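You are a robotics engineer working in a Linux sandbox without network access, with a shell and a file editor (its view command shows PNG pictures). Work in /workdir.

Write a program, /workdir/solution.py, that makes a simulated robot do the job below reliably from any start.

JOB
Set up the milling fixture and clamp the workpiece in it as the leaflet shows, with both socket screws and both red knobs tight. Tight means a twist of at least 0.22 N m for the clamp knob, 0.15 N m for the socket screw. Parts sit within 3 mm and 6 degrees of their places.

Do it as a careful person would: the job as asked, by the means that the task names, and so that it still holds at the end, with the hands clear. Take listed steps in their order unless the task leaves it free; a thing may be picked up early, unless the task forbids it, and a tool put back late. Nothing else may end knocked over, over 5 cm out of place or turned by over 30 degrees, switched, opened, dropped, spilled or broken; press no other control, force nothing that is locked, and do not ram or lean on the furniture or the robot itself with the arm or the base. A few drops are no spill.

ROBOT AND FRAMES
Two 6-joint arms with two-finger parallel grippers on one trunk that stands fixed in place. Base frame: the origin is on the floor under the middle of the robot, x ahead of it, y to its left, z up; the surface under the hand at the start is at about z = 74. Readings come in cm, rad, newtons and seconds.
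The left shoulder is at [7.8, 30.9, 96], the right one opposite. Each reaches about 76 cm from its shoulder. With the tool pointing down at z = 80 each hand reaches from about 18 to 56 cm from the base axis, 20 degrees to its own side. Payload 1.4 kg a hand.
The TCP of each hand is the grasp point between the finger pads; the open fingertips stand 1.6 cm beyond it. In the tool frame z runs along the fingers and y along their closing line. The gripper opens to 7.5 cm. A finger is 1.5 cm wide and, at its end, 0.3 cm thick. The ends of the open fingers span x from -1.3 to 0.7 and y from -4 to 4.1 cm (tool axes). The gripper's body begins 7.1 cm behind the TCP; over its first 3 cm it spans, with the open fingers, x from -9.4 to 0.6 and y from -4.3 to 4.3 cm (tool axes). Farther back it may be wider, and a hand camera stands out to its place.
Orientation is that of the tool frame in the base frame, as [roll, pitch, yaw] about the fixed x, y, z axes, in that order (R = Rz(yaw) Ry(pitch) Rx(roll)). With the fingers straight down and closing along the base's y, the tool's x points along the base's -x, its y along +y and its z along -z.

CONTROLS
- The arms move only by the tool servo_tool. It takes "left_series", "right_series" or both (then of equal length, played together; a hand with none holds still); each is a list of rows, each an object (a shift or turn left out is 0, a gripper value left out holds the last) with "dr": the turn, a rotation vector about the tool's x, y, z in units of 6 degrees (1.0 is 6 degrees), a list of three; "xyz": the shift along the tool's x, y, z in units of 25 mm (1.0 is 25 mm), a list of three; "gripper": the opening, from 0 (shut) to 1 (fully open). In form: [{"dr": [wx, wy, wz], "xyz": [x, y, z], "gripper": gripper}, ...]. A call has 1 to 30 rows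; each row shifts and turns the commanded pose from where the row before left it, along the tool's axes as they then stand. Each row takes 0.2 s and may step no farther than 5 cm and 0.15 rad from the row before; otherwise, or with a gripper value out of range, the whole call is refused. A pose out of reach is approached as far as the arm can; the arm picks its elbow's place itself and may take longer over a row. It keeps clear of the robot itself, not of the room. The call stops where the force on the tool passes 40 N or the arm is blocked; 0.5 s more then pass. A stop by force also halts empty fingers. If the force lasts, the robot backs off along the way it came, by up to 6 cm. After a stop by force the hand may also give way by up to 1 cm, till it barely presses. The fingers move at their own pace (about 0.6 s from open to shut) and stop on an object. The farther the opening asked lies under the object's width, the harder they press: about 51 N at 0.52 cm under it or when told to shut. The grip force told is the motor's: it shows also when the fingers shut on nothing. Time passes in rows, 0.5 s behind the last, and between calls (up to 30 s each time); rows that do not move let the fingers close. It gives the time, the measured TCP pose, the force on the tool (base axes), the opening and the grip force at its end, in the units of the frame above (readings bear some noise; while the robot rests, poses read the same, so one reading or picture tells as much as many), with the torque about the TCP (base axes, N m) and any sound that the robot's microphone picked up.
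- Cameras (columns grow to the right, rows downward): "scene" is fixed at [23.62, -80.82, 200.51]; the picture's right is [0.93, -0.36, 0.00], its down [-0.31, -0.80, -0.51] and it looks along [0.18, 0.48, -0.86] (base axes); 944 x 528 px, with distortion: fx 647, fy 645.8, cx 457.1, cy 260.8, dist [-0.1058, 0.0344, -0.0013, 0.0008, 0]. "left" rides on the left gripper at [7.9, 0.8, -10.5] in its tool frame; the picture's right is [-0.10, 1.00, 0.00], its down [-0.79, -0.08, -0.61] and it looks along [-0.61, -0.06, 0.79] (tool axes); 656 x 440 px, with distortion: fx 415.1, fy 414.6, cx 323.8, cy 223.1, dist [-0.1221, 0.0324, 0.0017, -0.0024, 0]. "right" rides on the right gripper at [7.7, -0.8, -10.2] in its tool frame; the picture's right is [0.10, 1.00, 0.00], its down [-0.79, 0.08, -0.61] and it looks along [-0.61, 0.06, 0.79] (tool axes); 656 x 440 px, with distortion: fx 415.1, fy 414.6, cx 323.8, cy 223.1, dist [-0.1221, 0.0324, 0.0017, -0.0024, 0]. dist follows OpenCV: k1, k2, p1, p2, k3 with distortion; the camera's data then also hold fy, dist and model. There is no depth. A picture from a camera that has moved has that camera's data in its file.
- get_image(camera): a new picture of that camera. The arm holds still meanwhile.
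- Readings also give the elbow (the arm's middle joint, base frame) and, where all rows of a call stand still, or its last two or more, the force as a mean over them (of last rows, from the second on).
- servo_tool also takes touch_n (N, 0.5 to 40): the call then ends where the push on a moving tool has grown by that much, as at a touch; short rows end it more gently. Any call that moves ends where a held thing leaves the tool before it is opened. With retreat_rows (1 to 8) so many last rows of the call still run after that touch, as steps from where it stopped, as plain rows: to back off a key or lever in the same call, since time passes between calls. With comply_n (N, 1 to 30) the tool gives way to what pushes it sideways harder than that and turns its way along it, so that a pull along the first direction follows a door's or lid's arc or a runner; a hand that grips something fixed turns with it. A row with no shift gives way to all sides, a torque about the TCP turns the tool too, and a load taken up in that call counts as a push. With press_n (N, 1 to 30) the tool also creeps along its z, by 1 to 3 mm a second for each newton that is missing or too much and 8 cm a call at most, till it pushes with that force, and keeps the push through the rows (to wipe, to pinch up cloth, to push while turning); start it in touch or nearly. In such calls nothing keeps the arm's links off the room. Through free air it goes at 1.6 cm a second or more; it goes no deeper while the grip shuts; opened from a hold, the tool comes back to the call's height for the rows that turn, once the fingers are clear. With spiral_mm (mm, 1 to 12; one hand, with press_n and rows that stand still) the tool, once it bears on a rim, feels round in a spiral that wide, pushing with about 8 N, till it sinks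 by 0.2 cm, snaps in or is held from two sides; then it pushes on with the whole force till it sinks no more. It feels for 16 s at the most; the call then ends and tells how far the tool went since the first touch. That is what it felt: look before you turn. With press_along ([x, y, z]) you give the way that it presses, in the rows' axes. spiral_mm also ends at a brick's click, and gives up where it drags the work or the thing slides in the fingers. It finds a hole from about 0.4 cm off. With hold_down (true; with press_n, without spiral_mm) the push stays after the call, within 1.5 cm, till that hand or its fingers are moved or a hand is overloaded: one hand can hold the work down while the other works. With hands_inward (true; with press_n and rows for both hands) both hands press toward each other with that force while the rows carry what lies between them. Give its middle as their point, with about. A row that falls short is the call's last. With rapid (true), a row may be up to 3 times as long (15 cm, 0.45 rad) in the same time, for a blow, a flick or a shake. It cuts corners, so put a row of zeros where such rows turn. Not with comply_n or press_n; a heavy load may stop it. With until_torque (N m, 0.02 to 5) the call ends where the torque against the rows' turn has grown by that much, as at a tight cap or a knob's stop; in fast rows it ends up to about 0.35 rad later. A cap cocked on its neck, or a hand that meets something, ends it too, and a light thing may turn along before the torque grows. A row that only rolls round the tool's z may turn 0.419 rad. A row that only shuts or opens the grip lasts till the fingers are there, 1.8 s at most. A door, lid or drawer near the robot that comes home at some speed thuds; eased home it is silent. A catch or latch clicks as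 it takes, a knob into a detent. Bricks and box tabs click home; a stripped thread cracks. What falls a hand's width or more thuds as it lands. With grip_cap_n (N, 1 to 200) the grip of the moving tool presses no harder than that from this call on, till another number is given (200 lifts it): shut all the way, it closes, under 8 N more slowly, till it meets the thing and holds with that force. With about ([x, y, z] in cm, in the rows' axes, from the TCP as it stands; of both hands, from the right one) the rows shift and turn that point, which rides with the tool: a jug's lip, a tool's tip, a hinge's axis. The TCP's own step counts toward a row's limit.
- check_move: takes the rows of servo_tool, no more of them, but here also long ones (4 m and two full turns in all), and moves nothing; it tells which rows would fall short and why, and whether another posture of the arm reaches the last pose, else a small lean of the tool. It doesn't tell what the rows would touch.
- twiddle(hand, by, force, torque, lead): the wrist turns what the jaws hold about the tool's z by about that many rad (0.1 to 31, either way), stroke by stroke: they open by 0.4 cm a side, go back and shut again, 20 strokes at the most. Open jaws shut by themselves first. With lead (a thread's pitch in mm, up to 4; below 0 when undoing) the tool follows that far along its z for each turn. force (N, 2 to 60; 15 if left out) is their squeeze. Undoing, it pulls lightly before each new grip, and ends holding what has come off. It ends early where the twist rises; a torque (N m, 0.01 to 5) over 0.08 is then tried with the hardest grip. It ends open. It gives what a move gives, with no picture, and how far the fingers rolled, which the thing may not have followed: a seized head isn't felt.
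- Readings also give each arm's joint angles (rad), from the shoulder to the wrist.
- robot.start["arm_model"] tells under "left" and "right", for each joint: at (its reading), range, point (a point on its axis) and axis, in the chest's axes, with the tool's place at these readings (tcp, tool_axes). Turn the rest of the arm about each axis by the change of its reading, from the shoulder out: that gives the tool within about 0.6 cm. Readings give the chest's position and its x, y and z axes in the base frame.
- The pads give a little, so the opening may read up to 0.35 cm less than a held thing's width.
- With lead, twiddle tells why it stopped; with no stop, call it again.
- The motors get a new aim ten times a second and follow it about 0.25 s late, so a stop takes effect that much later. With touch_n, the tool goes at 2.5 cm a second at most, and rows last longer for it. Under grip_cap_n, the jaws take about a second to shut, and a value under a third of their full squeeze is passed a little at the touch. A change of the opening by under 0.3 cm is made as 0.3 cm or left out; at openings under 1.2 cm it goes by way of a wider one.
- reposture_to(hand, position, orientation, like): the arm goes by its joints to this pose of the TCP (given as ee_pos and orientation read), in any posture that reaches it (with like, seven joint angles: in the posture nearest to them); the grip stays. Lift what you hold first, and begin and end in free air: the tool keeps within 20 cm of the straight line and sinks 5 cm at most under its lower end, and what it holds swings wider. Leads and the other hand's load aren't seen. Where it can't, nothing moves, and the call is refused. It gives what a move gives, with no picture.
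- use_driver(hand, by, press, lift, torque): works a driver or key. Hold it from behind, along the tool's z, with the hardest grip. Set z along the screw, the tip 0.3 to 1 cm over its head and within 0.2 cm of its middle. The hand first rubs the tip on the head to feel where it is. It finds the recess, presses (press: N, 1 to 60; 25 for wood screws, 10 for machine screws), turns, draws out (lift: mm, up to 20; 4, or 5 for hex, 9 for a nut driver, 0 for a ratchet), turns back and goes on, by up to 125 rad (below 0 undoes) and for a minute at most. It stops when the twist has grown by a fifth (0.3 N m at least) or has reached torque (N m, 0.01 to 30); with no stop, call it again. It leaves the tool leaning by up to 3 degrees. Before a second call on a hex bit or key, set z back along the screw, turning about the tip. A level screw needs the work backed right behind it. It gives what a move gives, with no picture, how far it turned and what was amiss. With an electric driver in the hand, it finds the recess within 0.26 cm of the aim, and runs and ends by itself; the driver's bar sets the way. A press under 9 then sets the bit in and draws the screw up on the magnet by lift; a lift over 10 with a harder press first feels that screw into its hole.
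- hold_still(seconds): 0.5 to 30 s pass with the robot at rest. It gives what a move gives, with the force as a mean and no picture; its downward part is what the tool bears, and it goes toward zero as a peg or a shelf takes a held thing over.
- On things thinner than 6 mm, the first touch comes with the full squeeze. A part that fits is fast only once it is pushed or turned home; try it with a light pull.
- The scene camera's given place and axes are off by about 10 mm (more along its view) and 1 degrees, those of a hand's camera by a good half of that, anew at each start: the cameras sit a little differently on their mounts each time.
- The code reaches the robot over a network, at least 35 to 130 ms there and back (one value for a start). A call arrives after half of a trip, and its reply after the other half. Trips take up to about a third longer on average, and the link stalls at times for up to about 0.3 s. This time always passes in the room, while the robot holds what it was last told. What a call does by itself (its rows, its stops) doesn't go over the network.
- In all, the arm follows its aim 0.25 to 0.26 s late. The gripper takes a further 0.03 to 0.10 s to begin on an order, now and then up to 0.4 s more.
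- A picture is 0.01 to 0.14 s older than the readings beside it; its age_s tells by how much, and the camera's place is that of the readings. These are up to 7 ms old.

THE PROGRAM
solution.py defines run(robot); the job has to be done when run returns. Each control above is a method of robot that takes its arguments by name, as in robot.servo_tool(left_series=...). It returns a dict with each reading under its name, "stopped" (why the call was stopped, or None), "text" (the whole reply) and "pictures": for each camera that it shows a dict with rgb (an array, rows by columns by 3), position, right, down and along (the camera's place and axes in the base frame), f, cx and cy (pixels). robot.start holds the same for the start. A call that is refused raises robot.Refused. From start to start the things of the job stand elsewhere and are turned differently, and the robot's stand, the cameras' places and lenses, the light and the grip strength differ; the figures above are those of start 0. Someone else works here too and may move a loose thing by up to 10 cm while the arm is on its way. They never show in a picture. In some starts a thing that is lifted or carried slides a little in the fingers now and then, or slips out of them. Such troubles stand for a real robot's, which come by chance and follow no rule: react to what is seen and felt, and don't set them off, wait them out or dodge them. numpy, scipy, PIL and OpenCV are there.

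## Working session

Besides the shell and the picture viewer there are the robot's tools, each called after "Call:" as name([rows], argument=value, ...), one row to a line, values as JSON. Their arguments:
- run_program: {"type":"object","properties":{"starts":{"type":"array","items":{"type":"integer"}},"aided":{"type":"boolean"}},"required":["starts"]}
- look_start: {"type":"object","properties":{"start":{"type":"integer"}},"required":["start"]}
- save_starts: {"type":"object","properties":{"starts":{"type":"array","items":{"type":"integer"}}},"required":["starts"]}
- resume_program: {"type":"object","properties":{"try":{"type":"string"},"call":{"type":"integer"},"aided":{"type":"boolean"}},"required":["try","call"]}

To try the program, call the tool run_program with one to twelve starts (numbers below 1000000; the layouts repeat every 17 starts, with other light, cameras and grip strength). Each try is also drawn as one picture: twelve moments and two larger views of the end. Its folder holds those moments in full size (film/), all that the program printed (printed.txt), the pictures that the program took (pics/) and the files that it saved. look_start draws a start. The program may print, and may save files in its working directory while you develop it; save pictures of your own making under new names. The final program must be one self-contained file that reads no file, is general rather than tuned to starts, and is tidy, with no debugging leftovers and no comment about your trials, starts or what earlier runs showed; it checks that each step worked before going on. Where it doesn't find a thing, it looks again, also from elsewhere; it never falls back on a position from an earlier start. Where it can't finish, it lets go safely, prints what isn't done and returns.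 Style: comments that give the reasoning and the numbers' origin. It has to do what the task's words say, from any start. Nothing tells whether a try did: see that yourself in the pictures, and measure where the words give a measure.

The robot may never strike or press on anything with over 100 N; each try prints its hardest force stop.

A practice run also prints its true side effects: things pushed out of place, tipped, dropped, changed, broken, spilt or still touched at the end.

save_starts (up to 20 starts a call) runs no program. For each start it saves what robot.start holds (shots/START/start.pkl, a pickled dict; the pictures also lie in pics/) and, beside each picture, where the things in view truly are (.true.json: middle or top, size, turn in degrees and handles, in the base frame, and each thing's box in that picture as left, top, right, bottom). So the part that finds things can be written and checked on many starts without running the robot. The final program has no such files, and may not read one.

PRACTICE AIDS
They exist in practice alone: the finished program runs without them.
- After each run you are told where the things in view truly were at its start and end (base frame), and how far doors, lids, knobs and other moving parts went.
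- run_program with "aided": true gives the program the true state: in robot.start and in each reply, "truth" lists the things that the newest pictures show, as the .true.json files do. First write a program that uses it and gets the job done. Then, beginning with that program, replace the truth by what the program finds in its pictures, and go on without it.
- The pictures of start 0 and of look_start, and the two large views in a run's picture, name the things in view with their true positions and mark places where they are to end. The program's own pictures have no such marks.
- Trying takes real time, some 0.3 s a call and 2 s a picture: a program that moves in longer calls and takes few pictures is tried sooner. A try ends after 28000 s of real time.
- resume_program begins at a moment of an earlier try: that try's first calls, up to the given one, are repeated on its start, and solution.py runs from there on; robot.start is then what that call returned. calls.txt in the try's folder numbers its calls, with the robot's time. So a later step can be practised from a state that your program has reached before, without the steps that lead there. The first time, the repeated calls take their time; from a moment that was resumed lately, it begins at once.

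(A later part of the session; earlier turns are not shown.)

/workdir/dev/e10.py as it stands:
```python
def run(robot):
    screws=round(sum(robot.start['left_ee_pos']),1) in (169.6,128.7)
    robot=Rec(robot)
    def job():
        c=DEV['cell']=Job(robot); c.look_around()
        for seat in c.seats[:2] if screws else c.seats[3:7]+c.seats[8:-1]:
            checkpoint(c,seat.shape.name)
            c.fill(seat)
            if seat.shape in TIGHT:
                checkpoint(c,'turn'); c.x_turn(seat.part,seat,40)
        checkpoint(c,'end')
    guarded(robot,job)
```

Call:
run_program(starts=[4,0,13,5], aided=true)

```text
start 4: the program ran to its end; ended at 379 s after 216 calls; force stops 0; side effects: none; picture: runs/022_start4/film.png
truly, at the start (base frame, cm): rest button middle [61.3, 13.2, 75.2], turned 100.0 degrees; shoulder pin middle [33.3, 5.3, 75.9], turned 175.0 degrees; shoulder pin middle [52.3, 21.8, 75.9], turned -83.0 degrees; heel post middle [29.3, 5.6, 76.1], turned 91.0 degrees; heel post middle [24.0, 4.1, 76.1], turned -130.0 degrees; tooling ball middle [26.4, 0.5, 76.1], turned 107.0 degrees; aluminum workpiece middle [51.4, 12.2, 74.9], turned -47.0 degrees; strap clamp middle [26.7, -8.2, 74.6], turned -78.0 degrees; thick washer middle [58.9, -23.0, 74.4], turned -52.0 degrees; strap clamp middle [37.0, -62.4, 74.6], turned 28.0 degrees; thick washer middle [42.5, -39.0, 74.4], turned 105.0 degrees; setting block middle [44.0, -29.3, 74.8], turned 10.0 degrees; clamp knob middle [30.2, -47.4, 75.2], turned 160.0 degrees; clamp knob middle [27.7, -23.8, 75.2], turned 19.0 degrees; socket screw middle [46.0, -53.1, 74.5], turned -29.0 degrees; socket screw middle [32.9, -28.4, 74.5], turned -140.0 degrees
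truly, at the end (base frame, cm): rest button middle [61.3, 13.2, 75.2], turned 100.0 degrees; rest button middle [24.0, 21.3, 75.2], turned 17.0 degrees; shoulder pin middle [33.3, 5.3, 75.9], turned 175.0 degrees; shoulder pin middle [52.3, 21.8, 75.9], turned -83.0 degrees; heel post middle [29.3, 5.6, 76.1], turned 91.0 degrees; heel post middle [24.0, 4.1, 76.1], turned -130.0 degrees; tooling ball middle [26.4, 0.5, 76.1], turned 107.0 degrees; aluminum workpiece middle [51.4, 12.2, 74.9], turned -47.0 degrees; strap clamp middle [26.7, -8.2, 74.6], turned -78.0 degrees; thick washer middle [58.9, -23.0, 74.4], turned -52.0 degrees; strap clamp middle [37.0, -62.4, 74.6], turned 28.0 degrees; thick washer middle [42.5, -39.0, 74.4], turned 105.0 degrees; setting block middle [48.3, -5.5, 76.8], turned 91.0 degrees; clamp knob middle [30.2, -47.4, 75.2], turned 160.0 degrees; clamp knob middle [27.7, -23.8, 75.2], turned 19.0 degrees; socket screw middle [48.3, -3.6, 77.4], turned -90.0 degrees
Trouble('there is no room to turn the socket screw')

start 0: the program ran to its end; ended at 79 s after 51 calls; force stops 0; side effects: none; picture: runs/022_start0/film.png
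truly, at the start (base frame, cm): rest button middle [56.0, 19.0, 75.2], turned -86.0 degrees; rest button middle [43.6, 13.3, 75.2], turned -178.0 degrees; shoulder pin middle [61.1, 23.4, 75.9], turned 106.0 degrees; shoulder pin middle [54.6, 13.0, 75.9], turned 173.0 degrees; heel post middle [32.3, 36.0, 76.1], turned 127.0 degrees; heel post middle [37.0, 10.3, 76.1], turned -26.0 degrees; tooling ball middle [62.5, 30.4, 76.1], turned -54.0 degrees; aluminum workpiece middle [62.9, 9.9, 74.9], turned -131.0 degrees; strap clamp middle [31.6, -9.9, 74.6], turned 115.0 degrees; thick washer middle [56.5, -53.5, 74.4], turned 152.0 degrees; strap clamp middle [34.8, -43.7, 74.6], turned 113.0 degrees; thick washer middle [65.0, -24.8, 74.4], turned -133.0 degrees; setting block middle [46.4, -30.0, 74.8], turned 67.0 degrees; clamp knob middle [36.5, -22.0, 75.2], turned 49.0 degrees; clamp knob middle [44.1, -41.9, 75.2], turned -138.0 degrees; socket screw middle [37.9, -29.4, 74.5], turned -153.0 degrees
truly, at the end (base frame, cm): rest button middle [56.0, 19.0, 75.2], turned -86.0 degrees; rest button middle [43.6, 13.3, 75.2], turned -178.0 degrees; shoulder pin middle [61.1, 23.4, 75.9], turned 106.0 degrees; shoulder pin middle [54.6, 13.0, 75.9], turned 173.0 degrees; heel post middle [32.3, 36.0, 76.1], turned 127.0 degrees; heel post middle [37.0, 10.3, 76.1], turned -26.0 degrees; tooling ball middle [62.5, 30.4, 76.1], turned -54.0 degrees; aluminum workpiece middle [62.9, 9.9, 74.9], turned -131.0 degrees; thick washer middle [56.5, -53.5, 74.4], turned 152.0 degrees; strap clamp middle [34.8, -43.7, 74.6], turned 113.0 degrees; setting block middle [46.4, -30.0, 74.8], turned 67.0 degrees; clamp knob middle [36.5, -22.0, 75.2], turned 49.0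 degrees; clamp knob middle [44.1, -41.9, 75.2], turned -138.0 degrees; socket screw middle [37.9, -29.4, 74.5], turned -153.0 degrees; socket screw middle [60.1, -36.5, 74.5], turned -145.0 degrees; yellow hex key middle [55.2, -42.8, 79.5], turned 2.0 degrees
Trouble('no free way for the arm')

start 13: the program ran to its end; ended at 809 s after 445 calls; force stops 0; side effects: none; picture: runs/022_start13/film.png
truly, at the start (base frame, cm): rest button middle [43.4, 16.3, 75.2], turned 148.0 degrees; rest button middle [25.1, 14.8, 75.2], turned 128.0 degrees; shoulder pin middle [35.9, 40.1, 75.9], turned -1.0 degrees; shoulder pin middle [33.3, 12.4, 75.9], turned 75.0 degrees; heel post middle [51.5, 2.0, 76.1], turned -6.0 degrees; heel post middle [27.8, -7.0, 76.1], turned 19.0 degrees; tooling ball middle [27.2, 25.4, 76.1], turned -2.0 degrees; aluminum workpiece middle [47.4, 28.1, 74.9], turned -148.0 degrees; strap clamp middle [35.0, -53.5, 74.6], turned -72.0 degrees; thick washer middle [38.4, -26.9, 74.4], turned 156.0 degrees; strap clamp middle [26.9, 3.9, 74.6], turned 60.0 degrees; thick washer middle [34.4, -22.1, 74.4], turned -20.0 degrees; setting block middle [55.5, -20.4, 74.8], turned -101.0 degrees; clamp knob middle [41.4, -43.9, 75.2], turned -177.0 degrees; clamp knob middle [34.5, -43.8, 75.2], turned 28.0 degrees; socket screw middle [28.4, -20.7, 74.5], turned 170.0 degrees
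truly, at the end (base frame, cm): shoulder pin middle [40.2, -8.8, 76.7], turned -2.0 degrees; shoulder pin middle [43.2, -1.2, 76.7], turned 45.0 degrees; heel post middle [41.7, -15.8, 76.9], turned 84.0 degrees; heel post middle [41.7, 5.8, 76.9], turned 34.0 degrees; aluminum workpiece middle [41.7, -5.0, 78.1], turned 90.0 degrees; strap clamp middle [41.7, -12.9, 79.6], turned -91.0 degrees; thick washer middle [41.6, 2.8, 80.6], turned -97.0 degrees; strap clamp middle [41.7, 3.0, 79.6], turned 90.0 degrees; thick washer middle [34.4, -22.1, 74.4], turned -20.0 degrees; setting block middle [55.5, -20.4, 74.8], turned -101.0 degrees; clamp knob middle [41.4, -43.9, 75.2], turned -177.0 degrees; clamp knob middle [34.5, -43.8, 75.2], turned 28.0 degrees; socket screw middle [28.4, -20.7, 74.5], turned 170.0 degrees; socket screw middle [61.9, -22.8, 74.5], turned -27.0 degrees; plug block middle [35.0, 25.0, 75.0], turned -90.0 degrees; milling fixture leaflet middle [76.4, -6.6, 87.3], turned -90.0 degrees
Trouble('the washer is out of reach')

start 5: the program ran to its end; ended at 871 s after 464 calls; force stops 0; side effects: none; picture: runs/022_start5/film.png
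truly, at the start (base frame, cm): rest button middle [31.7, 6.7, 75.2], turned 179.0 degrees; rest button middle [31.4, -19.8, 75.2], turned 24.0 degrees; shoulder pin middle [30.1, 2.6, 75.9], turned -107.0 degrees; shoulder pin middle [39.3, 36.7, 75.9], turned -80.0 degrees; heel post middle [46.4, 13.0, 76.1], turned 105.0 degrees; heel post middle [33.3, 11.6, 76.1], turned 69.0 degrees; tooling ball middle [58.9, -3.9, 76.1], turned 54.0 degrees; aluminum workpiece middle [54.6, 17.2, 74.9], turned -116.0 degrees; strap clamp middle [61.5, -31.5, 74.6], turned -46.0 degrees; thick washer middle [33.8, -48.8, 74.4], turned -158.0 degrees; strap clamp middle [39.6, -26.6, 74.6], turned -83.0 degrees; thick washer middle [28.3, -30.7, 74.4], turned 7.0 degrees; setting block middle [29.4, -41.1, 74.8], turned 98.0 degrees; clamp knob middle [41.9, -48.2, 75.2], turned 105.0 degrees; clamp knob middle [39.5, -35.5, 75.2], turned 40.0 degrees; socket screw middle [29.2, -11.1, 74.5], turned 175.0 degrees
truly, at the end (base frame, cm): shoulder pin middle [43.2, -1.2, 76.7], turned 178.0 degrees; shoulder pin middle [40.2, -8.8, 76.7], turned 160.0 degrees; heel post middle [41.7, 5.8, 76.9], turned -1.0 degrees; heel post middle [41.7, -15.8, 76.9], turned 101.0 degrees; tooling ball middle [58.9, -3.9, 76.1], turned 54.0 degrees; aluminum workpiece middle [41.7, -5.0, 78.1], turned 90.0 degrees; strap clamp middle [41.7, -12.9, 79.6], turned -90.0 degrees; thick washer middle [33.8, -48.8, 74.4], turned -158.0 degrees; strap clamp middle [41.7, 3.0, 79.6], turned 90.0 degrees; thick washer middle [28.3, -30.7, 74.4], turned 7.0 degrees; setting block middle [29.4, -41.1, 74.8], turned 98.0 degrees; clamp knob middle [41.9, -48.2, 75.2], turned 105.0 degrees; clamp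 knob middle [39.5, -35.5, 75.2], turned 40.0 degrees; socket screw middle [29.2, -11.1, 74.5], turned 175.0 degrees; socket screw middle [59.0, -17.6, 74.5], turned -158.0 degrees; key block middle [50.8, -30.7, 75.5], turned -97.0 degrees
Trouble('the washer is out of reach')
```

```bash
cd /workdir && wc -l dev/src/*.py dev/rec.py dev/e10.py
```

```text
   102 dev/src/00_head.py
    96 dev/src/10_chain.py
   228 dev/src/20_arm.py
   176 dev/src/30_view.py
   227 dev/src/40_shapes.py
   146 dev/src/50_calib.py
   196 dev/src/55_fit.py
   111 dev/src/60_find.py
    76 dev/src/70_plan.py
   127 dev/src/72_grips.py
   201 dev/src/75_cell.py
    90 dev/src/78_moves.py
   169 dev/src/80_hands.py
   149 dev/src/85_turn.py
    74 dev/src/90_job.py
    79 dev/rec.py
    12 dev/e10.py
  2259 total
```

```bash
cd /workdir && cat dev/lg.sh; W=220 dev/lg.sh 022_start4 | tail -60
```

```text
#!/bin/bash
# dev/lg.sh RUN [from-call] [to-call]
awk -v a=${2:-0} -v b=${3:-99999} '($1+0>=a && $1+0<=b) || $1+0==0' /workdir/runs/$1/dev.txt | sed -E 's/array//g; s/np.float64//g; s/ +/ /g; s/\[ /[/g; s/([^0-9])0\./\1./g; s/ \]/]/g' | cut -c1-${W:-170}
 127 207 survey [('p knob', .8, ([-11.6, -37.4, -.8])), (' block', .77, ([2.2, -19.4, -1.2])), ('p knob', .76, ([-14.1, -13.7, -.8])), (' block', .74, ([-6.9, 29.8, -1.])), ('l post', .73, ([-12.5, 15.5, .1])), ('l post'
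 127 207 == ck 127 setting block
 133 251 take setting block right cost 1.4 r0 lean 12 q [.83 .83 .44] off [.04 -.04 .1] ERR[.07 -.16 .1] y10 t0 #1
 137 258 grip miss [.25 .06 .18] opening 2.32
 138 260 STOPPED stopped in row 7 (right hand): the held thing left the tool; the commanded pose is now the measured one
 138 260 the setting block slipped out of the fingers
 153 281 survey [(' block', .77, ([1.5, -19.3, -1.2]))]
 158 290 take setting block right cost 1.4 r0 lean 12 q [.83 .83 .49] off [-. -.06 .08] ERR[.12 -.08 .08] y10 t0 #2
 164 299 grip miss [-.04 .03 -.1] opening 2.31
 169 308 hand .93 [-.03 -.05 -.19] reg 130 .74 [-.12 . -.08] at [-.51 -.27 1.1] ERR[.09 .03 .] y90 t0 #3
 175 315 poise 6 [-. -.06] [.5 -.2 -.1] .81
 177 317 hand .95 [-.01 .01 .04] reg 148 .83 [-.15 .03 -.13] at [.19 .19 .66] ERR[.08 .08 -.05] y90 t2 #4
 181 322 poise 4 [.01 -.03] [.7 -.4 -.1] .72
 182 323 probe [.01 . -.03] [-1.7 -.2 5.]
 188 331 check .76 [.01 -.15 -.01 -.41 -.26 -.12] ERR[.11 .06 -.01] y90 t0 #5
 188 331 == ck 188 socket screw
 193 342 take socket screw right cost 3.4 r0 lean 33 q [.77 .77 .27] off [-.2 -.1 .26] ERR[-.07 -.14 .36] y-29 t81 #6
 198 350 grip miss [-.04 -.05 -.04] opening 1.18
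 203 361 hand .73 [-.18 -.04 -3.38] reg 192 .77 [-.11 .1 .05] at [.01 .09 1.54] ERR[.08 -.05 .23] y-89 t1 #7
 207 366 poise 4 [.04 .02] [.9 .2 -.3] .95
 209 367 hand .78 [-.02 .1 .74] reg 180 .72 [-.1 .12 .08] at [.37 .1 .79] ERR[.05 .02 .19] y-90 t4 #8
 209 367 poise 0 [.02 .02] [1.5 .3 -.] .88
 210 370 probe [-.19 .01 -.63] [-1.7 .2 1.6]
 216 379 block .59 [.03 -.12 -.01 -.39 -.28 .97] ERR[.13 -.01 -.01] y91 t0 #9
 216 379 screw .89 head [.02 -.01 -.08] ERR[.1 .04 .02] y-90 t0 #10
 216 379 == ck 216 turn
 216 379 Traceback (most recent call last):
 File "solution.py", line 2231, in guarded
 try: f()
 ~^^
 File "solution.py", line 2257, in job
 checkpoint(c,'turn'); c.x_turn(seat.part,seat,40)
 ~~~~~~~~^^^^^^^^^^^^^^^^^^^
 File "solution.py", line 2023, in x_turn
 arm, tool, run = self.best_sweep(Thing(shape, seat.at(thing.T[2, 3])), thing.T[2, 3] - seat.T[2, 3])
 ~~~~~~~~~~~~~~~^^^^^^^^^^^^^^^^^^^^^^^^^^^^^^^^^^^^^^^^^^^^^^^^^^^^^^^^^^^^^^^^^^^^
 File "solution.py", line 1994, in best_sweep
 raise Trouble(f"there is no room to turn the {thing.shape.name}")
<run_path>.Trouble: there is no room to turn the socket screw
```

```bash
cd /workdir && cat dev/src/00_head.py dev/src/10_chain.py dev/src/20_arm.py
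```

```text
"""Set up the milling fixture and clamp the workpiece, in the leaflet's order."""
import functools
import itertools

import cv2
import numpy as np
from scipy.optimize import least_squares
from scipy.spatial import ConvexHull
from scipy.spatial.transform import Rotation

cv2.setNumThreads(1)
EX, EY, EZ = np.eye(3)
DOWN = np.diag([-1., 1., -1.])      # fingers down, closing along y, camera toward the robot
rad = np.radians


class Trouble(Exception):
    """A step didn't work; the message says which."""


class Dropped(Trouble):
    """The part has slipped out of the fingers."""


# --------------------------------------------------------------------------- poses
# A pose is a 4 x 4 matrix; most helpers also take stacks of them.

def turn(axis, angle):
    """Rotation matrices about coordinate axis 0, 1 or 2."""
    angle = np.asarray(angle, float)
    i, j = (axis + 1) % 3, (axis + 2) % 3
    R = np.zeros(angle.shape + (3, 3))
    R[..., axis, axis] = 1
    R[..., i, i] = R[..., j, j] = np.cos(angle)
    R[..., j, i] = np.sin(angle)
    R[..., i, j] = -np.sin(angle)
    return R


def rot(vector):
    return Rotation.from_rotvec(vector).as_matrix()


def rotvec(R):
    return Rotation.from_matrix(R).as_rotvec()


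def pose(p=(0, 0, 0), R=np.eye(3)):
    p, R = np.asarray(p, float), np.asarray(R, float)
    T = np.zeros(np.broadcast_shapes(p.shape[:-1], R.shape[:-2]) + (4, 4))
    T[..., :3, :3], T[..., :3, 3], T[..., 3, 3] = R, p, 1
    return T


def inv(T):
    R = np.swapaxes(T[..., :3, :3], -1, -2)
    return pose(-(R @ T[..., :3, 3:])[..., 0], R)


def apply(T, X):
    """Points X (n x 3) carried by the pose or poses T."""
    return np.asarray(X, float) @ np.swapaxes(T[..., :3, :3], -1, -2) + T[..., None, :3, 3]


def shifted(T, d):
    return pose(T[..., :3, 3] + d, T[..., :3, :3])


def nudged(T, v):
    """T shifted by v[:3] and turned about its own origin by v[3:], in the outer axes."""
    return pose(T[:3, 3] + v[:3], rot(v[3:]) @ T[:3, :3])


def gap(A, B):
    """The nudge that takes B to A."""
    turned = A[..., :3, :3] @ np.swapaxes(B[..., :3, :3], -1, -2)
    return np.concatenate([A[..., :3, 3] - B[..., :3, 3], rotvec(turned)], -1)


def about(point, R):
    """The motion that turns by R about a point."""
    return pose(point - R @ point, R)


def norm(v):
    return np.linalg.norm(v, axis=-1)


def unit(v):
    v = np.asarray(v, float)
    return v / np.maximum(norm(v), 1e-12)[..., None]


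def wrap(angle, period=2 * np.pi):
    return (angle + period / 2) % period - period / 2


def attitude(heading, tilt, roll=0.):
    """Tool axes: fingers down, rolled, then tipped forward along a heading (rad)."""
    return turn(2, heading) @ turn(1, -np.asarray(tilt)) @ turn(2, roll) @ DOWN


# --------------------------------------------------------------------------- arm geometry

class Chain:
    """Closed-form kinematics of one arm, with lengths taken from robot.start["arm_model"].

    The angles used here are the same for both arms: heading, three pitches in the arm's
    plane, a swing out of that plane and the roll. The last two axes meet in one point.
    """

    def __init__(self, model, chest):
        real = [i for i, a in enumerate(model["axis"]) if norm(np.array(a)) > .5]
        point = np.array(model["point"])[real] + chest
        axis = unit(np.array(model["axis"])[real])
        tool = pose(model["tcp"] + chest, rot(rotvec(np.array(model["tool_axes"]).T)))
        self.base = np.r_[point[0, :2], point[1, 2]]
        wrist = point[4] + axis[4] * ((point[5] - point[4]) @ axis[4])
        self.lengths = norm(np.diff([self.base, *point[1:4], wrist], axis=0))
        self.wrist = apply(inv(tool), [wrist])[0]
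        now = self.angles(tool)
        sign = np.sign((self.axes(now)[1] * axis).sum(1))
        ends = now[:, None] + sign[:, None] * (np.array(model["range"])[real]
                                               - np.array(model["at"])[real, None])
        self.low, self.high = ends.min(1), ends.max(1)
        self.low[2] = .12       # the elbow stays bent: stretched, a pose no longer fixes its angle

    def joints(self, q):
        """Shoulder, elbow, wrist-pitch and wrist points for the angles q (... x 6)."""
        lean = np.cumsum(q[..., 1:4], -1)
        zero = np.zeros(q.shape[:-1] + (1,))
        out = self.lengths[0] + np.concatenate([zero, np.cumsum(self.lengths[1:] * np.sin(lean), -1)], -1)
        up = np.concatenate([zero, np.cumsum(self.lengths[1:] * np.cos(lean), -1)], -1)
        return self.base + np.stack([out * np.cos(q[..., :1]), out * np.sin(q[..., :1]), up], -1)

    def tool(self, q):
        R = (turn(2, q[..., 0]) @ turn(1, q[..., 1:4].sum(-1) - np.pi)
             @ turn(0, q[..., 4]) @ turn(2, q[..., 5]) @ DOWN)
        return pose(self.joints(q)[..., 3, :] - R @ self.wrist, R)

    def angles(self, T):
        """The elbow-up angles for tool poses T; the elbow is 0 where they lie too far."""
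        offset, upper, fore, last = self.lengths
        w = apply(T, [self.wrist])[..., 0, :] - self.base
        heading = np.arctan2(w[..., 1], w[..., 0])
        M = turn(2, -heading) @ T[..., :3, :3] @ DOWN
        pitch = np.arctan2(M[..., 0, 2], M[..., 2, 2])
        out = norm(w[..., :2]) - offset + last * np.sin(pitch)
        up = w[..., 2] + last * np.cos(pitch)
        elbow = np.arccos(np.clip((out ** 2 + up ** 2 - upper ** 2 - fore ** 2) / (2 * upper * fore), -1, 1))
        shoulder = np.arctan2(out, up) - np.arctan2(fore * np.sin(elbow), upper + fore * np.cos(elbow))
        return np.stack([heading, shoulder, elbow, pitch + np.pi - shoulder - elbow,
                         np.arcsin(np.clip(-M[..., 1, 2], -1, 1)),
                         np.arctan2(M[..., 1, 0], M[..., 1, 1])], -1)

    def raised(self, q, rise):
        """The angles with the hand `rise` cm higher; drawn in or tipped where they must be."""
        _, upper, fore, _ = self.lengths
        out = upper * np.sin(q[..., 1]) + fore * np.sin(q[..., 1] + q[..., 2])
        up = upper * np.cos(q[..., 1]) + fore * np.cos(q[..., 1] + q[..., 2]) + rise
        bend = np.clip((out ** 2 + up ** 2 - upper ** 2 - fore ** 2) / (2 * upper * fore), -.9, 1)
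        elbow = np.maximum(np.arccos(bend), np.minimum(q[..., 2], .3))
        along, across = upper + fore * np.cos(elbow), fore * np.sin(elbow)
        shoulder = np.arccos(np.clip(up / np.hypot(along, across), -1, 1)) - np.arctan2(across, along)
        pitch = np.clip(q[..., 1:4].sum(-1) - shoulder - elbow, np.minimum(q[..., 3], self.low[3] + .1),
                        np.maximum(q[..., 3], self.high[3] - .1))
        q = np.array(np.broadcast_to(q, elbow.shape + (6,)))
        q[..., 1:4] = np.stack([shoulder, elbow, pitch], -1)
        return q

    def slack(self, q):
        """How far the joint nearest to its end still is from it (rad)."""
        return np.minimum(q - self.low, self.high - q).min(-1)

    def axes(self, q):
        """A point on each joint's axis, and its direction."""
        P = self.joints(q)
        plane = turn(2, q[0]) @ turn(1, q[1:4].sum() - np.pi)
        return (np.array([self.base, P[0], P[1], P[2], P[3], P[3]]),
                np.array([EZ, plane[:, 1], plane[:, 1], plane[:, 1], plane[:, 0],
                          (plane @ turn(0, q[4]))[:, 2]]))

    def jacobian(self, q, point):
        """Speed of a point of the hand (cm) and its turning, for each joint's speed."""
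        at, along = self.axes(q)
        return np.vstack([np.cross(along, point - at).T, along.T])

    def levers(self, q):
        """How far the arm's weight hangs out beyond each pitch joint (m); it loads the gears."""
        lean = np.cumsum(q[..., 1:4], -1)
        reach = self.lengths[1:] * np.sin(lean) / 100
        hand = reach[..., 2] * (1 + 1.3 * np.cos(q[..., 4]))
        zero = 0 * hand
        return np.stack([zero, 1.4 * reach[..., 0] + reach[..., 1] + .6 * hand,
                         reach[..., 1] + .6 * hand, .6 * hand,
                         .06 * np.sin(q[..., 4]) * np.cos(lean[..., 2]), zero], -1)


# --------------------------------------------------------------------------- moving an arm
# All poses are in the plate's frame: origin on its top, midway between the two studs.

TABLE = -2.                 # the plate's top lies 2 cm over the table
FULL_OPENING = 7.5
# Friction keeps a joint behind its command (rad), the more the farther the arm hangs out.
DRAG = np.array([6.5, 9, 4, 20, 18, 15]) * 1e-3
DRAG_PER_LEVER = np.array([0, 47, 50, 40, 0, 0]) * 1e-3
SAG_PER_LEVER = np.array([0, 13, 0, 0, 0, 0]) * 1e-3
# A link stays behind the motor that pushes it: by its gear's play and by a share of the command's lead.
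PLAY = np.array([2.3, 0, 0, 0, .7, 0]) * 1e-3
GIVE = np.array([.13, .055, .017, .042, .11, .09])
EASE = np.array([0, .35, .35, .35, .3, .3])                 # how far across its dead band a resting joint is eased
LEAST_STEP = np.array([2.5, 5, 5, 1.5, 1.5, 5]) * 1e-3      # smaller steps aren't worth a try


class Arm:
    """One arm: what it was told, what it reads, and where its hand truly is.

    Joint angles are true ones, unless they are called readings or aims.
    """

    def __init__(self, robot, side):
        start = robot.start
        self.robot, self.side = robot, side
        self.chain = Chain(start["arm_model"][side], np.array(start["chest position"]))
        self.out = np.sign(self.chain.base[1])          # +1 on the left, -1 on the right
        # The calibration refines these four; the task gives the table's height as 74 cm.
        self.stand = pose([0, 0, TABLE - 74])
        self.zero, self.flex = np.zeros(6), np.zeros(6)
        self.shift = np.zeros(3)                        # what a close picture showed the calibration to miss here
        self.note(start)
        self.given_eye = self.eye = inv(self.chain.tool(self.reading)) @ camera_pose(start["pictures"][side])
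        self.aim = self.goal = self.reading
        self.way = np.zeros(6)                          # the direction each joint last went
        self.trim = np.zeros((2, 6))                    # what the friction model misses here, down and up
        self.in_step = False                            # whether the robot's command is known
        self.held = self.grasp = self.width = None      # the part in the hand, its pose there, its width
        self.table = None                               # the table's colour in this hand's pictures

    def note(self, reply):
        get = lambda name: reply[f"{self.side}_{name}"]
        R = Rotation.from_euler("xyz", get("orientation")).as_matrix()
        self.reading = self.chain.angles(pose(get("ee_pos"), R))
        self.opening, self.squeeze = get("opening"), get("grasp_force")
        self.force, self.torque = np.array(get("ft_force")), np.array(get("wrist_torque"))
        self.posture = get("joint angles")

    def links(self):
        lead = self.aim - self.reading
        return self.reading - GIVE * lead - PLAY * np.tanh(lead / .0015)

    def true(self, links):
        return links + self.zero + self.flex * self.chain.levers(links)

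    @property
    def q(self):
        return self.true(self.links())

    @property
    def goal(self):
        """Where the last motion was meant to end; kept as readings, to outlast a calibration."""
        return self.true(self.goal_links)

    @goal.setter
    def goal(self, q):
        self.goal_links = q - self.zero - self.flex * self.chain.levers(q - self.zero)

    def tool(self, q=None):
        return shifted(self.stand @ self.chain.tool(self.q if q is None else q), self.shift)

    def angles(self, T):
        return self.chain.angles(inv(self.stand) @ shifted(T, -self.shift))

    def part(self):
        return self.tool() @ self.grasp

    def slack(self, q):
        return self.chain.slack(q - self.zero)

    def command(self, q, way):
        """The aim that brings the joints to q when they arrive in the directions `way`."""
        lever = self.chain.levers(q - self.zero)
        drag = (DRAG + DRAG_PER_LEVER * abs(lever)) * (1 + GIVE) + PLAY
        return q - self.zero - (self.flex + SAG_PER_LEVER) * lever + way * drag + np.where(way > 0, *self.trim[::-1])

    def send(self, aims, pace=4.5, opening=None, **options):
        """Run the aims as servo rows of `pace` cm at most; tells whether a stop ended them."""
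        path = [self.aim]
        for aim in np.clip(aims, self.chain.low + .005, self.chain.high - .005):
            for count in itertools.count(1):
                steps = np.linspace(path[-1], aim, count + 1)
                T = self.chain.tool(steps)
                step = gap(T[1:], T[:-1])
                if norm(step[:, :3]).max() < pace and norm(step[:, 3:]).max() < .14:
                    break
            path += list(steps[1:])
        T = self.chain.tool(np.array(path))
        rows = [{"xyz": (d[:3, 3] / 2.5).tolist(), "dr": (rotvec(d[:3, :3]) / rad(6)).tolist()}
                for d in inv(T[:-1]) @ T[1:]]
        if opening is not None:
            rows[0]["gripper"] = float(np.clip(opening / FULL_OPENING, 0, 1))
        for first in range(0, len(rows), 30):
            reply = self.robot.servo_tool(**{self.side + "_series": rows[first:first + 30]}, **options)
            self.note(reply)
            if reply["stopped"] or "commanded pose" in reply["text"]:
                # The robot has put its command about where the tool is.
                self.aim, self.in_step = self.reading, False
                self.goal, self.way = self.q, np.zeros(6)
                self.check_hold("left the tool" in reply["text"])
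                return True
            self.aim = path[min(first + 30, len(rows))]
            self.check_hold()
        return False

    def check_hold(self, gone=False):
        """Shut fingers that have lost their part close farther."""
        if self.held and (gone or self.opening < self.width - .6):
            raise Dropped(f"the {self.held.shape.name} slipped out of the fingers")

    def resync(self):
        """In free air, make the robot's command equal to the one tracked here."""
        if not self.in_step:
            T = self.chain.tool(self.aim)
            try:
                self.note(self.robot.reposture_to(
                    hand=self.side, position=T[:3, 3].tolist(), like=self.posture,
                    orientation=Rotation.from_matrix(T[:3, :3]).as_euler("xyz").tolist()))
                self.in_step = True
            except self.robot.Refused:
                pass

    def follow(self, path, **options):
        """Go through joint angles, each aim ahead of its joint by that joint's friction."""
        aims = []
        for q in path:
            way = np.where(abs(q - self.goal) > 1e-3, np.sign(q - self.goal), self.way)
            if (way != self.way).any():
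                aims.append(self.command(self.goal, way))
            aims.append(self.command(q, way))
            self.goal, self.way = q, way
        return self.send(aims, **options)

    def line(self, T, step=1.):
        """Joint angles along the straight way from the present goal to the pose T."""
        start = self.tool(self.goal)
        whole = gap(T, start)
        count = int(max(norm(whole[:3]) / step, norm(whole[3:]) / .1)) + 1
        return self.angles(np.array([nudged(start, whole * k / count) for k in range(1, count + 1)]))

    def step(self, change, rows=1, learn=True):
        """Move some joints a little from where they are. The others are eased, or they would creep on."""
        moving = abs(change) > LEAST_STEP
        self.way = np.where(moving, np.sign(change), self.way)
        ramp = np.linspace(self.q, self.q + change, rows + 1)[np.r_[rows == 1:rows + 1, rows, rows]]
        eased = np.where(EASE, (1 - EASE) * self.command(self.q, self.way) + EASE * self.command(self.q, -self.way), self.aim)
        stopped = self.send(np.where(moving, self.command(ramp, self.way), eased))
        if learn and not stopped:
            short = np.clip(self.aim - self.command(self.q, self.way), -.012, .012) * moving
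            self.trim[(self.way > 0).astype(int), np.arange(6)] += short * np.where(short * self.way > 0, .9, .5)
        self.goal = self.q
        return stopped

    def slide(self, T, **options):
        """Go slowly and straight to a pose nearby."""
        change = self.angles(T) - self.q
        return self.step(change, int(norm(gap(T, self.tool())[:3]) / .45) + 1, **options)

    def poise(self, T, point, height, within=.05, yaw=.03):
        """Hover so that the shoulder alone would bring a point of the hand down to where T has it.

        One joint's arc is exact, however much it sticks and slips. The wrist, which takes the
        finest steps, aims that arc; the large joints help only where it would tilt the hand
        by over 1.5 degrees. The aim is to be `within` cm, the heading within `yaw` rad.
        """
        target = self.angles(T)
        J = self.chain.jacobian(target, apply(inv(self.stand), [point])[0])
        rise = np.eye(6)[1] / J[2, 1]
        weights = np.diag([1, 1, 1, .4, .4, within / yaw]) @ J
        wrist = [1, 3, 4, 5]
        for attempt in range(16):
            off = self.q - target
            over = J[2] @ off
            miss = J @ (off - rise * over)
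            change = np.zeros(6)
            change[wrist] = np.linalg.lstsq(weights[:, wrist], -weights @ off, rcond=None)[0]
            ease = 1 + max(attempt - 4, 0) * .15
            DEV['poise'] = (attempt, miss[:2].round(2), (miss[3:] * 57).round(1), round(over, 2))
            if norm((J @ (off + change))[3:]) > .026 * ease or over > height + 1:
                change = (rise * (height + .2) - off) * .9
            elif norm(miss[:2]) > within * ease or abs(miss[5]) > yaw * ease:
                change[1] = 0
                change *= .85
                if over + J[2] @ change < height / 2:
                    change = rise * (height - over - J[2] @ change)
            else:
                return
            if self.step(change):
                raise Trouble("the hand met something on its way")

    def lower(self, point, z):
        """Bring a point that rides with the hand down to the height z, by the shoulder alone."""
        slope = self.chain.jacobian(self.q, apply(inv(self.stand), [point])[0])[2, 1]
        self.step(np.eye(6)[1] * (z - point[2]) / slope, int(abs(z - point[2]) / .3) + 1, False)

    def wiggle(self, size):
        """Swing the two soft wrist joints once round a circle of `size` rad, and come back."""
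        aim, angle = self.aim, np.arange(1, 11) * np.pi / 4
        aims = np.tile(aim - self.way * DRAG * [0, 0, 0, 1, 1, 0], (10, 1))
        aims[:, 3:5] += size * np.c_[np.cos(angle), 1.3 * np.sin(angle)]
        return self.send(np.vstack([aims, aim, aim]))

    def grip(self, opening, force=200):
        """Move the fingers to an opening (cm), pressing with `force` N at most."""
        reply = self.robot.servo_tool(
            **{self.side + "_series": [{"gripper": float(np.clip(opening / FULL_OPENING, 0, 1))}]},
            grip_cap_n=force)
        self.note(reply)
        return self.opening

    def look(self):
        """A picture, once the soft joints have come to rest: it is older than its readings."""
        self.note(self.robot.hold_still(seconds=.9))
        shot = self.robot.get_image(camera=self.side)["pictures"][self.side]
        self.reading = self.chain.angles(camera_pose(shot) @ inv(self.given_eye))
        return View(self, shot)
```

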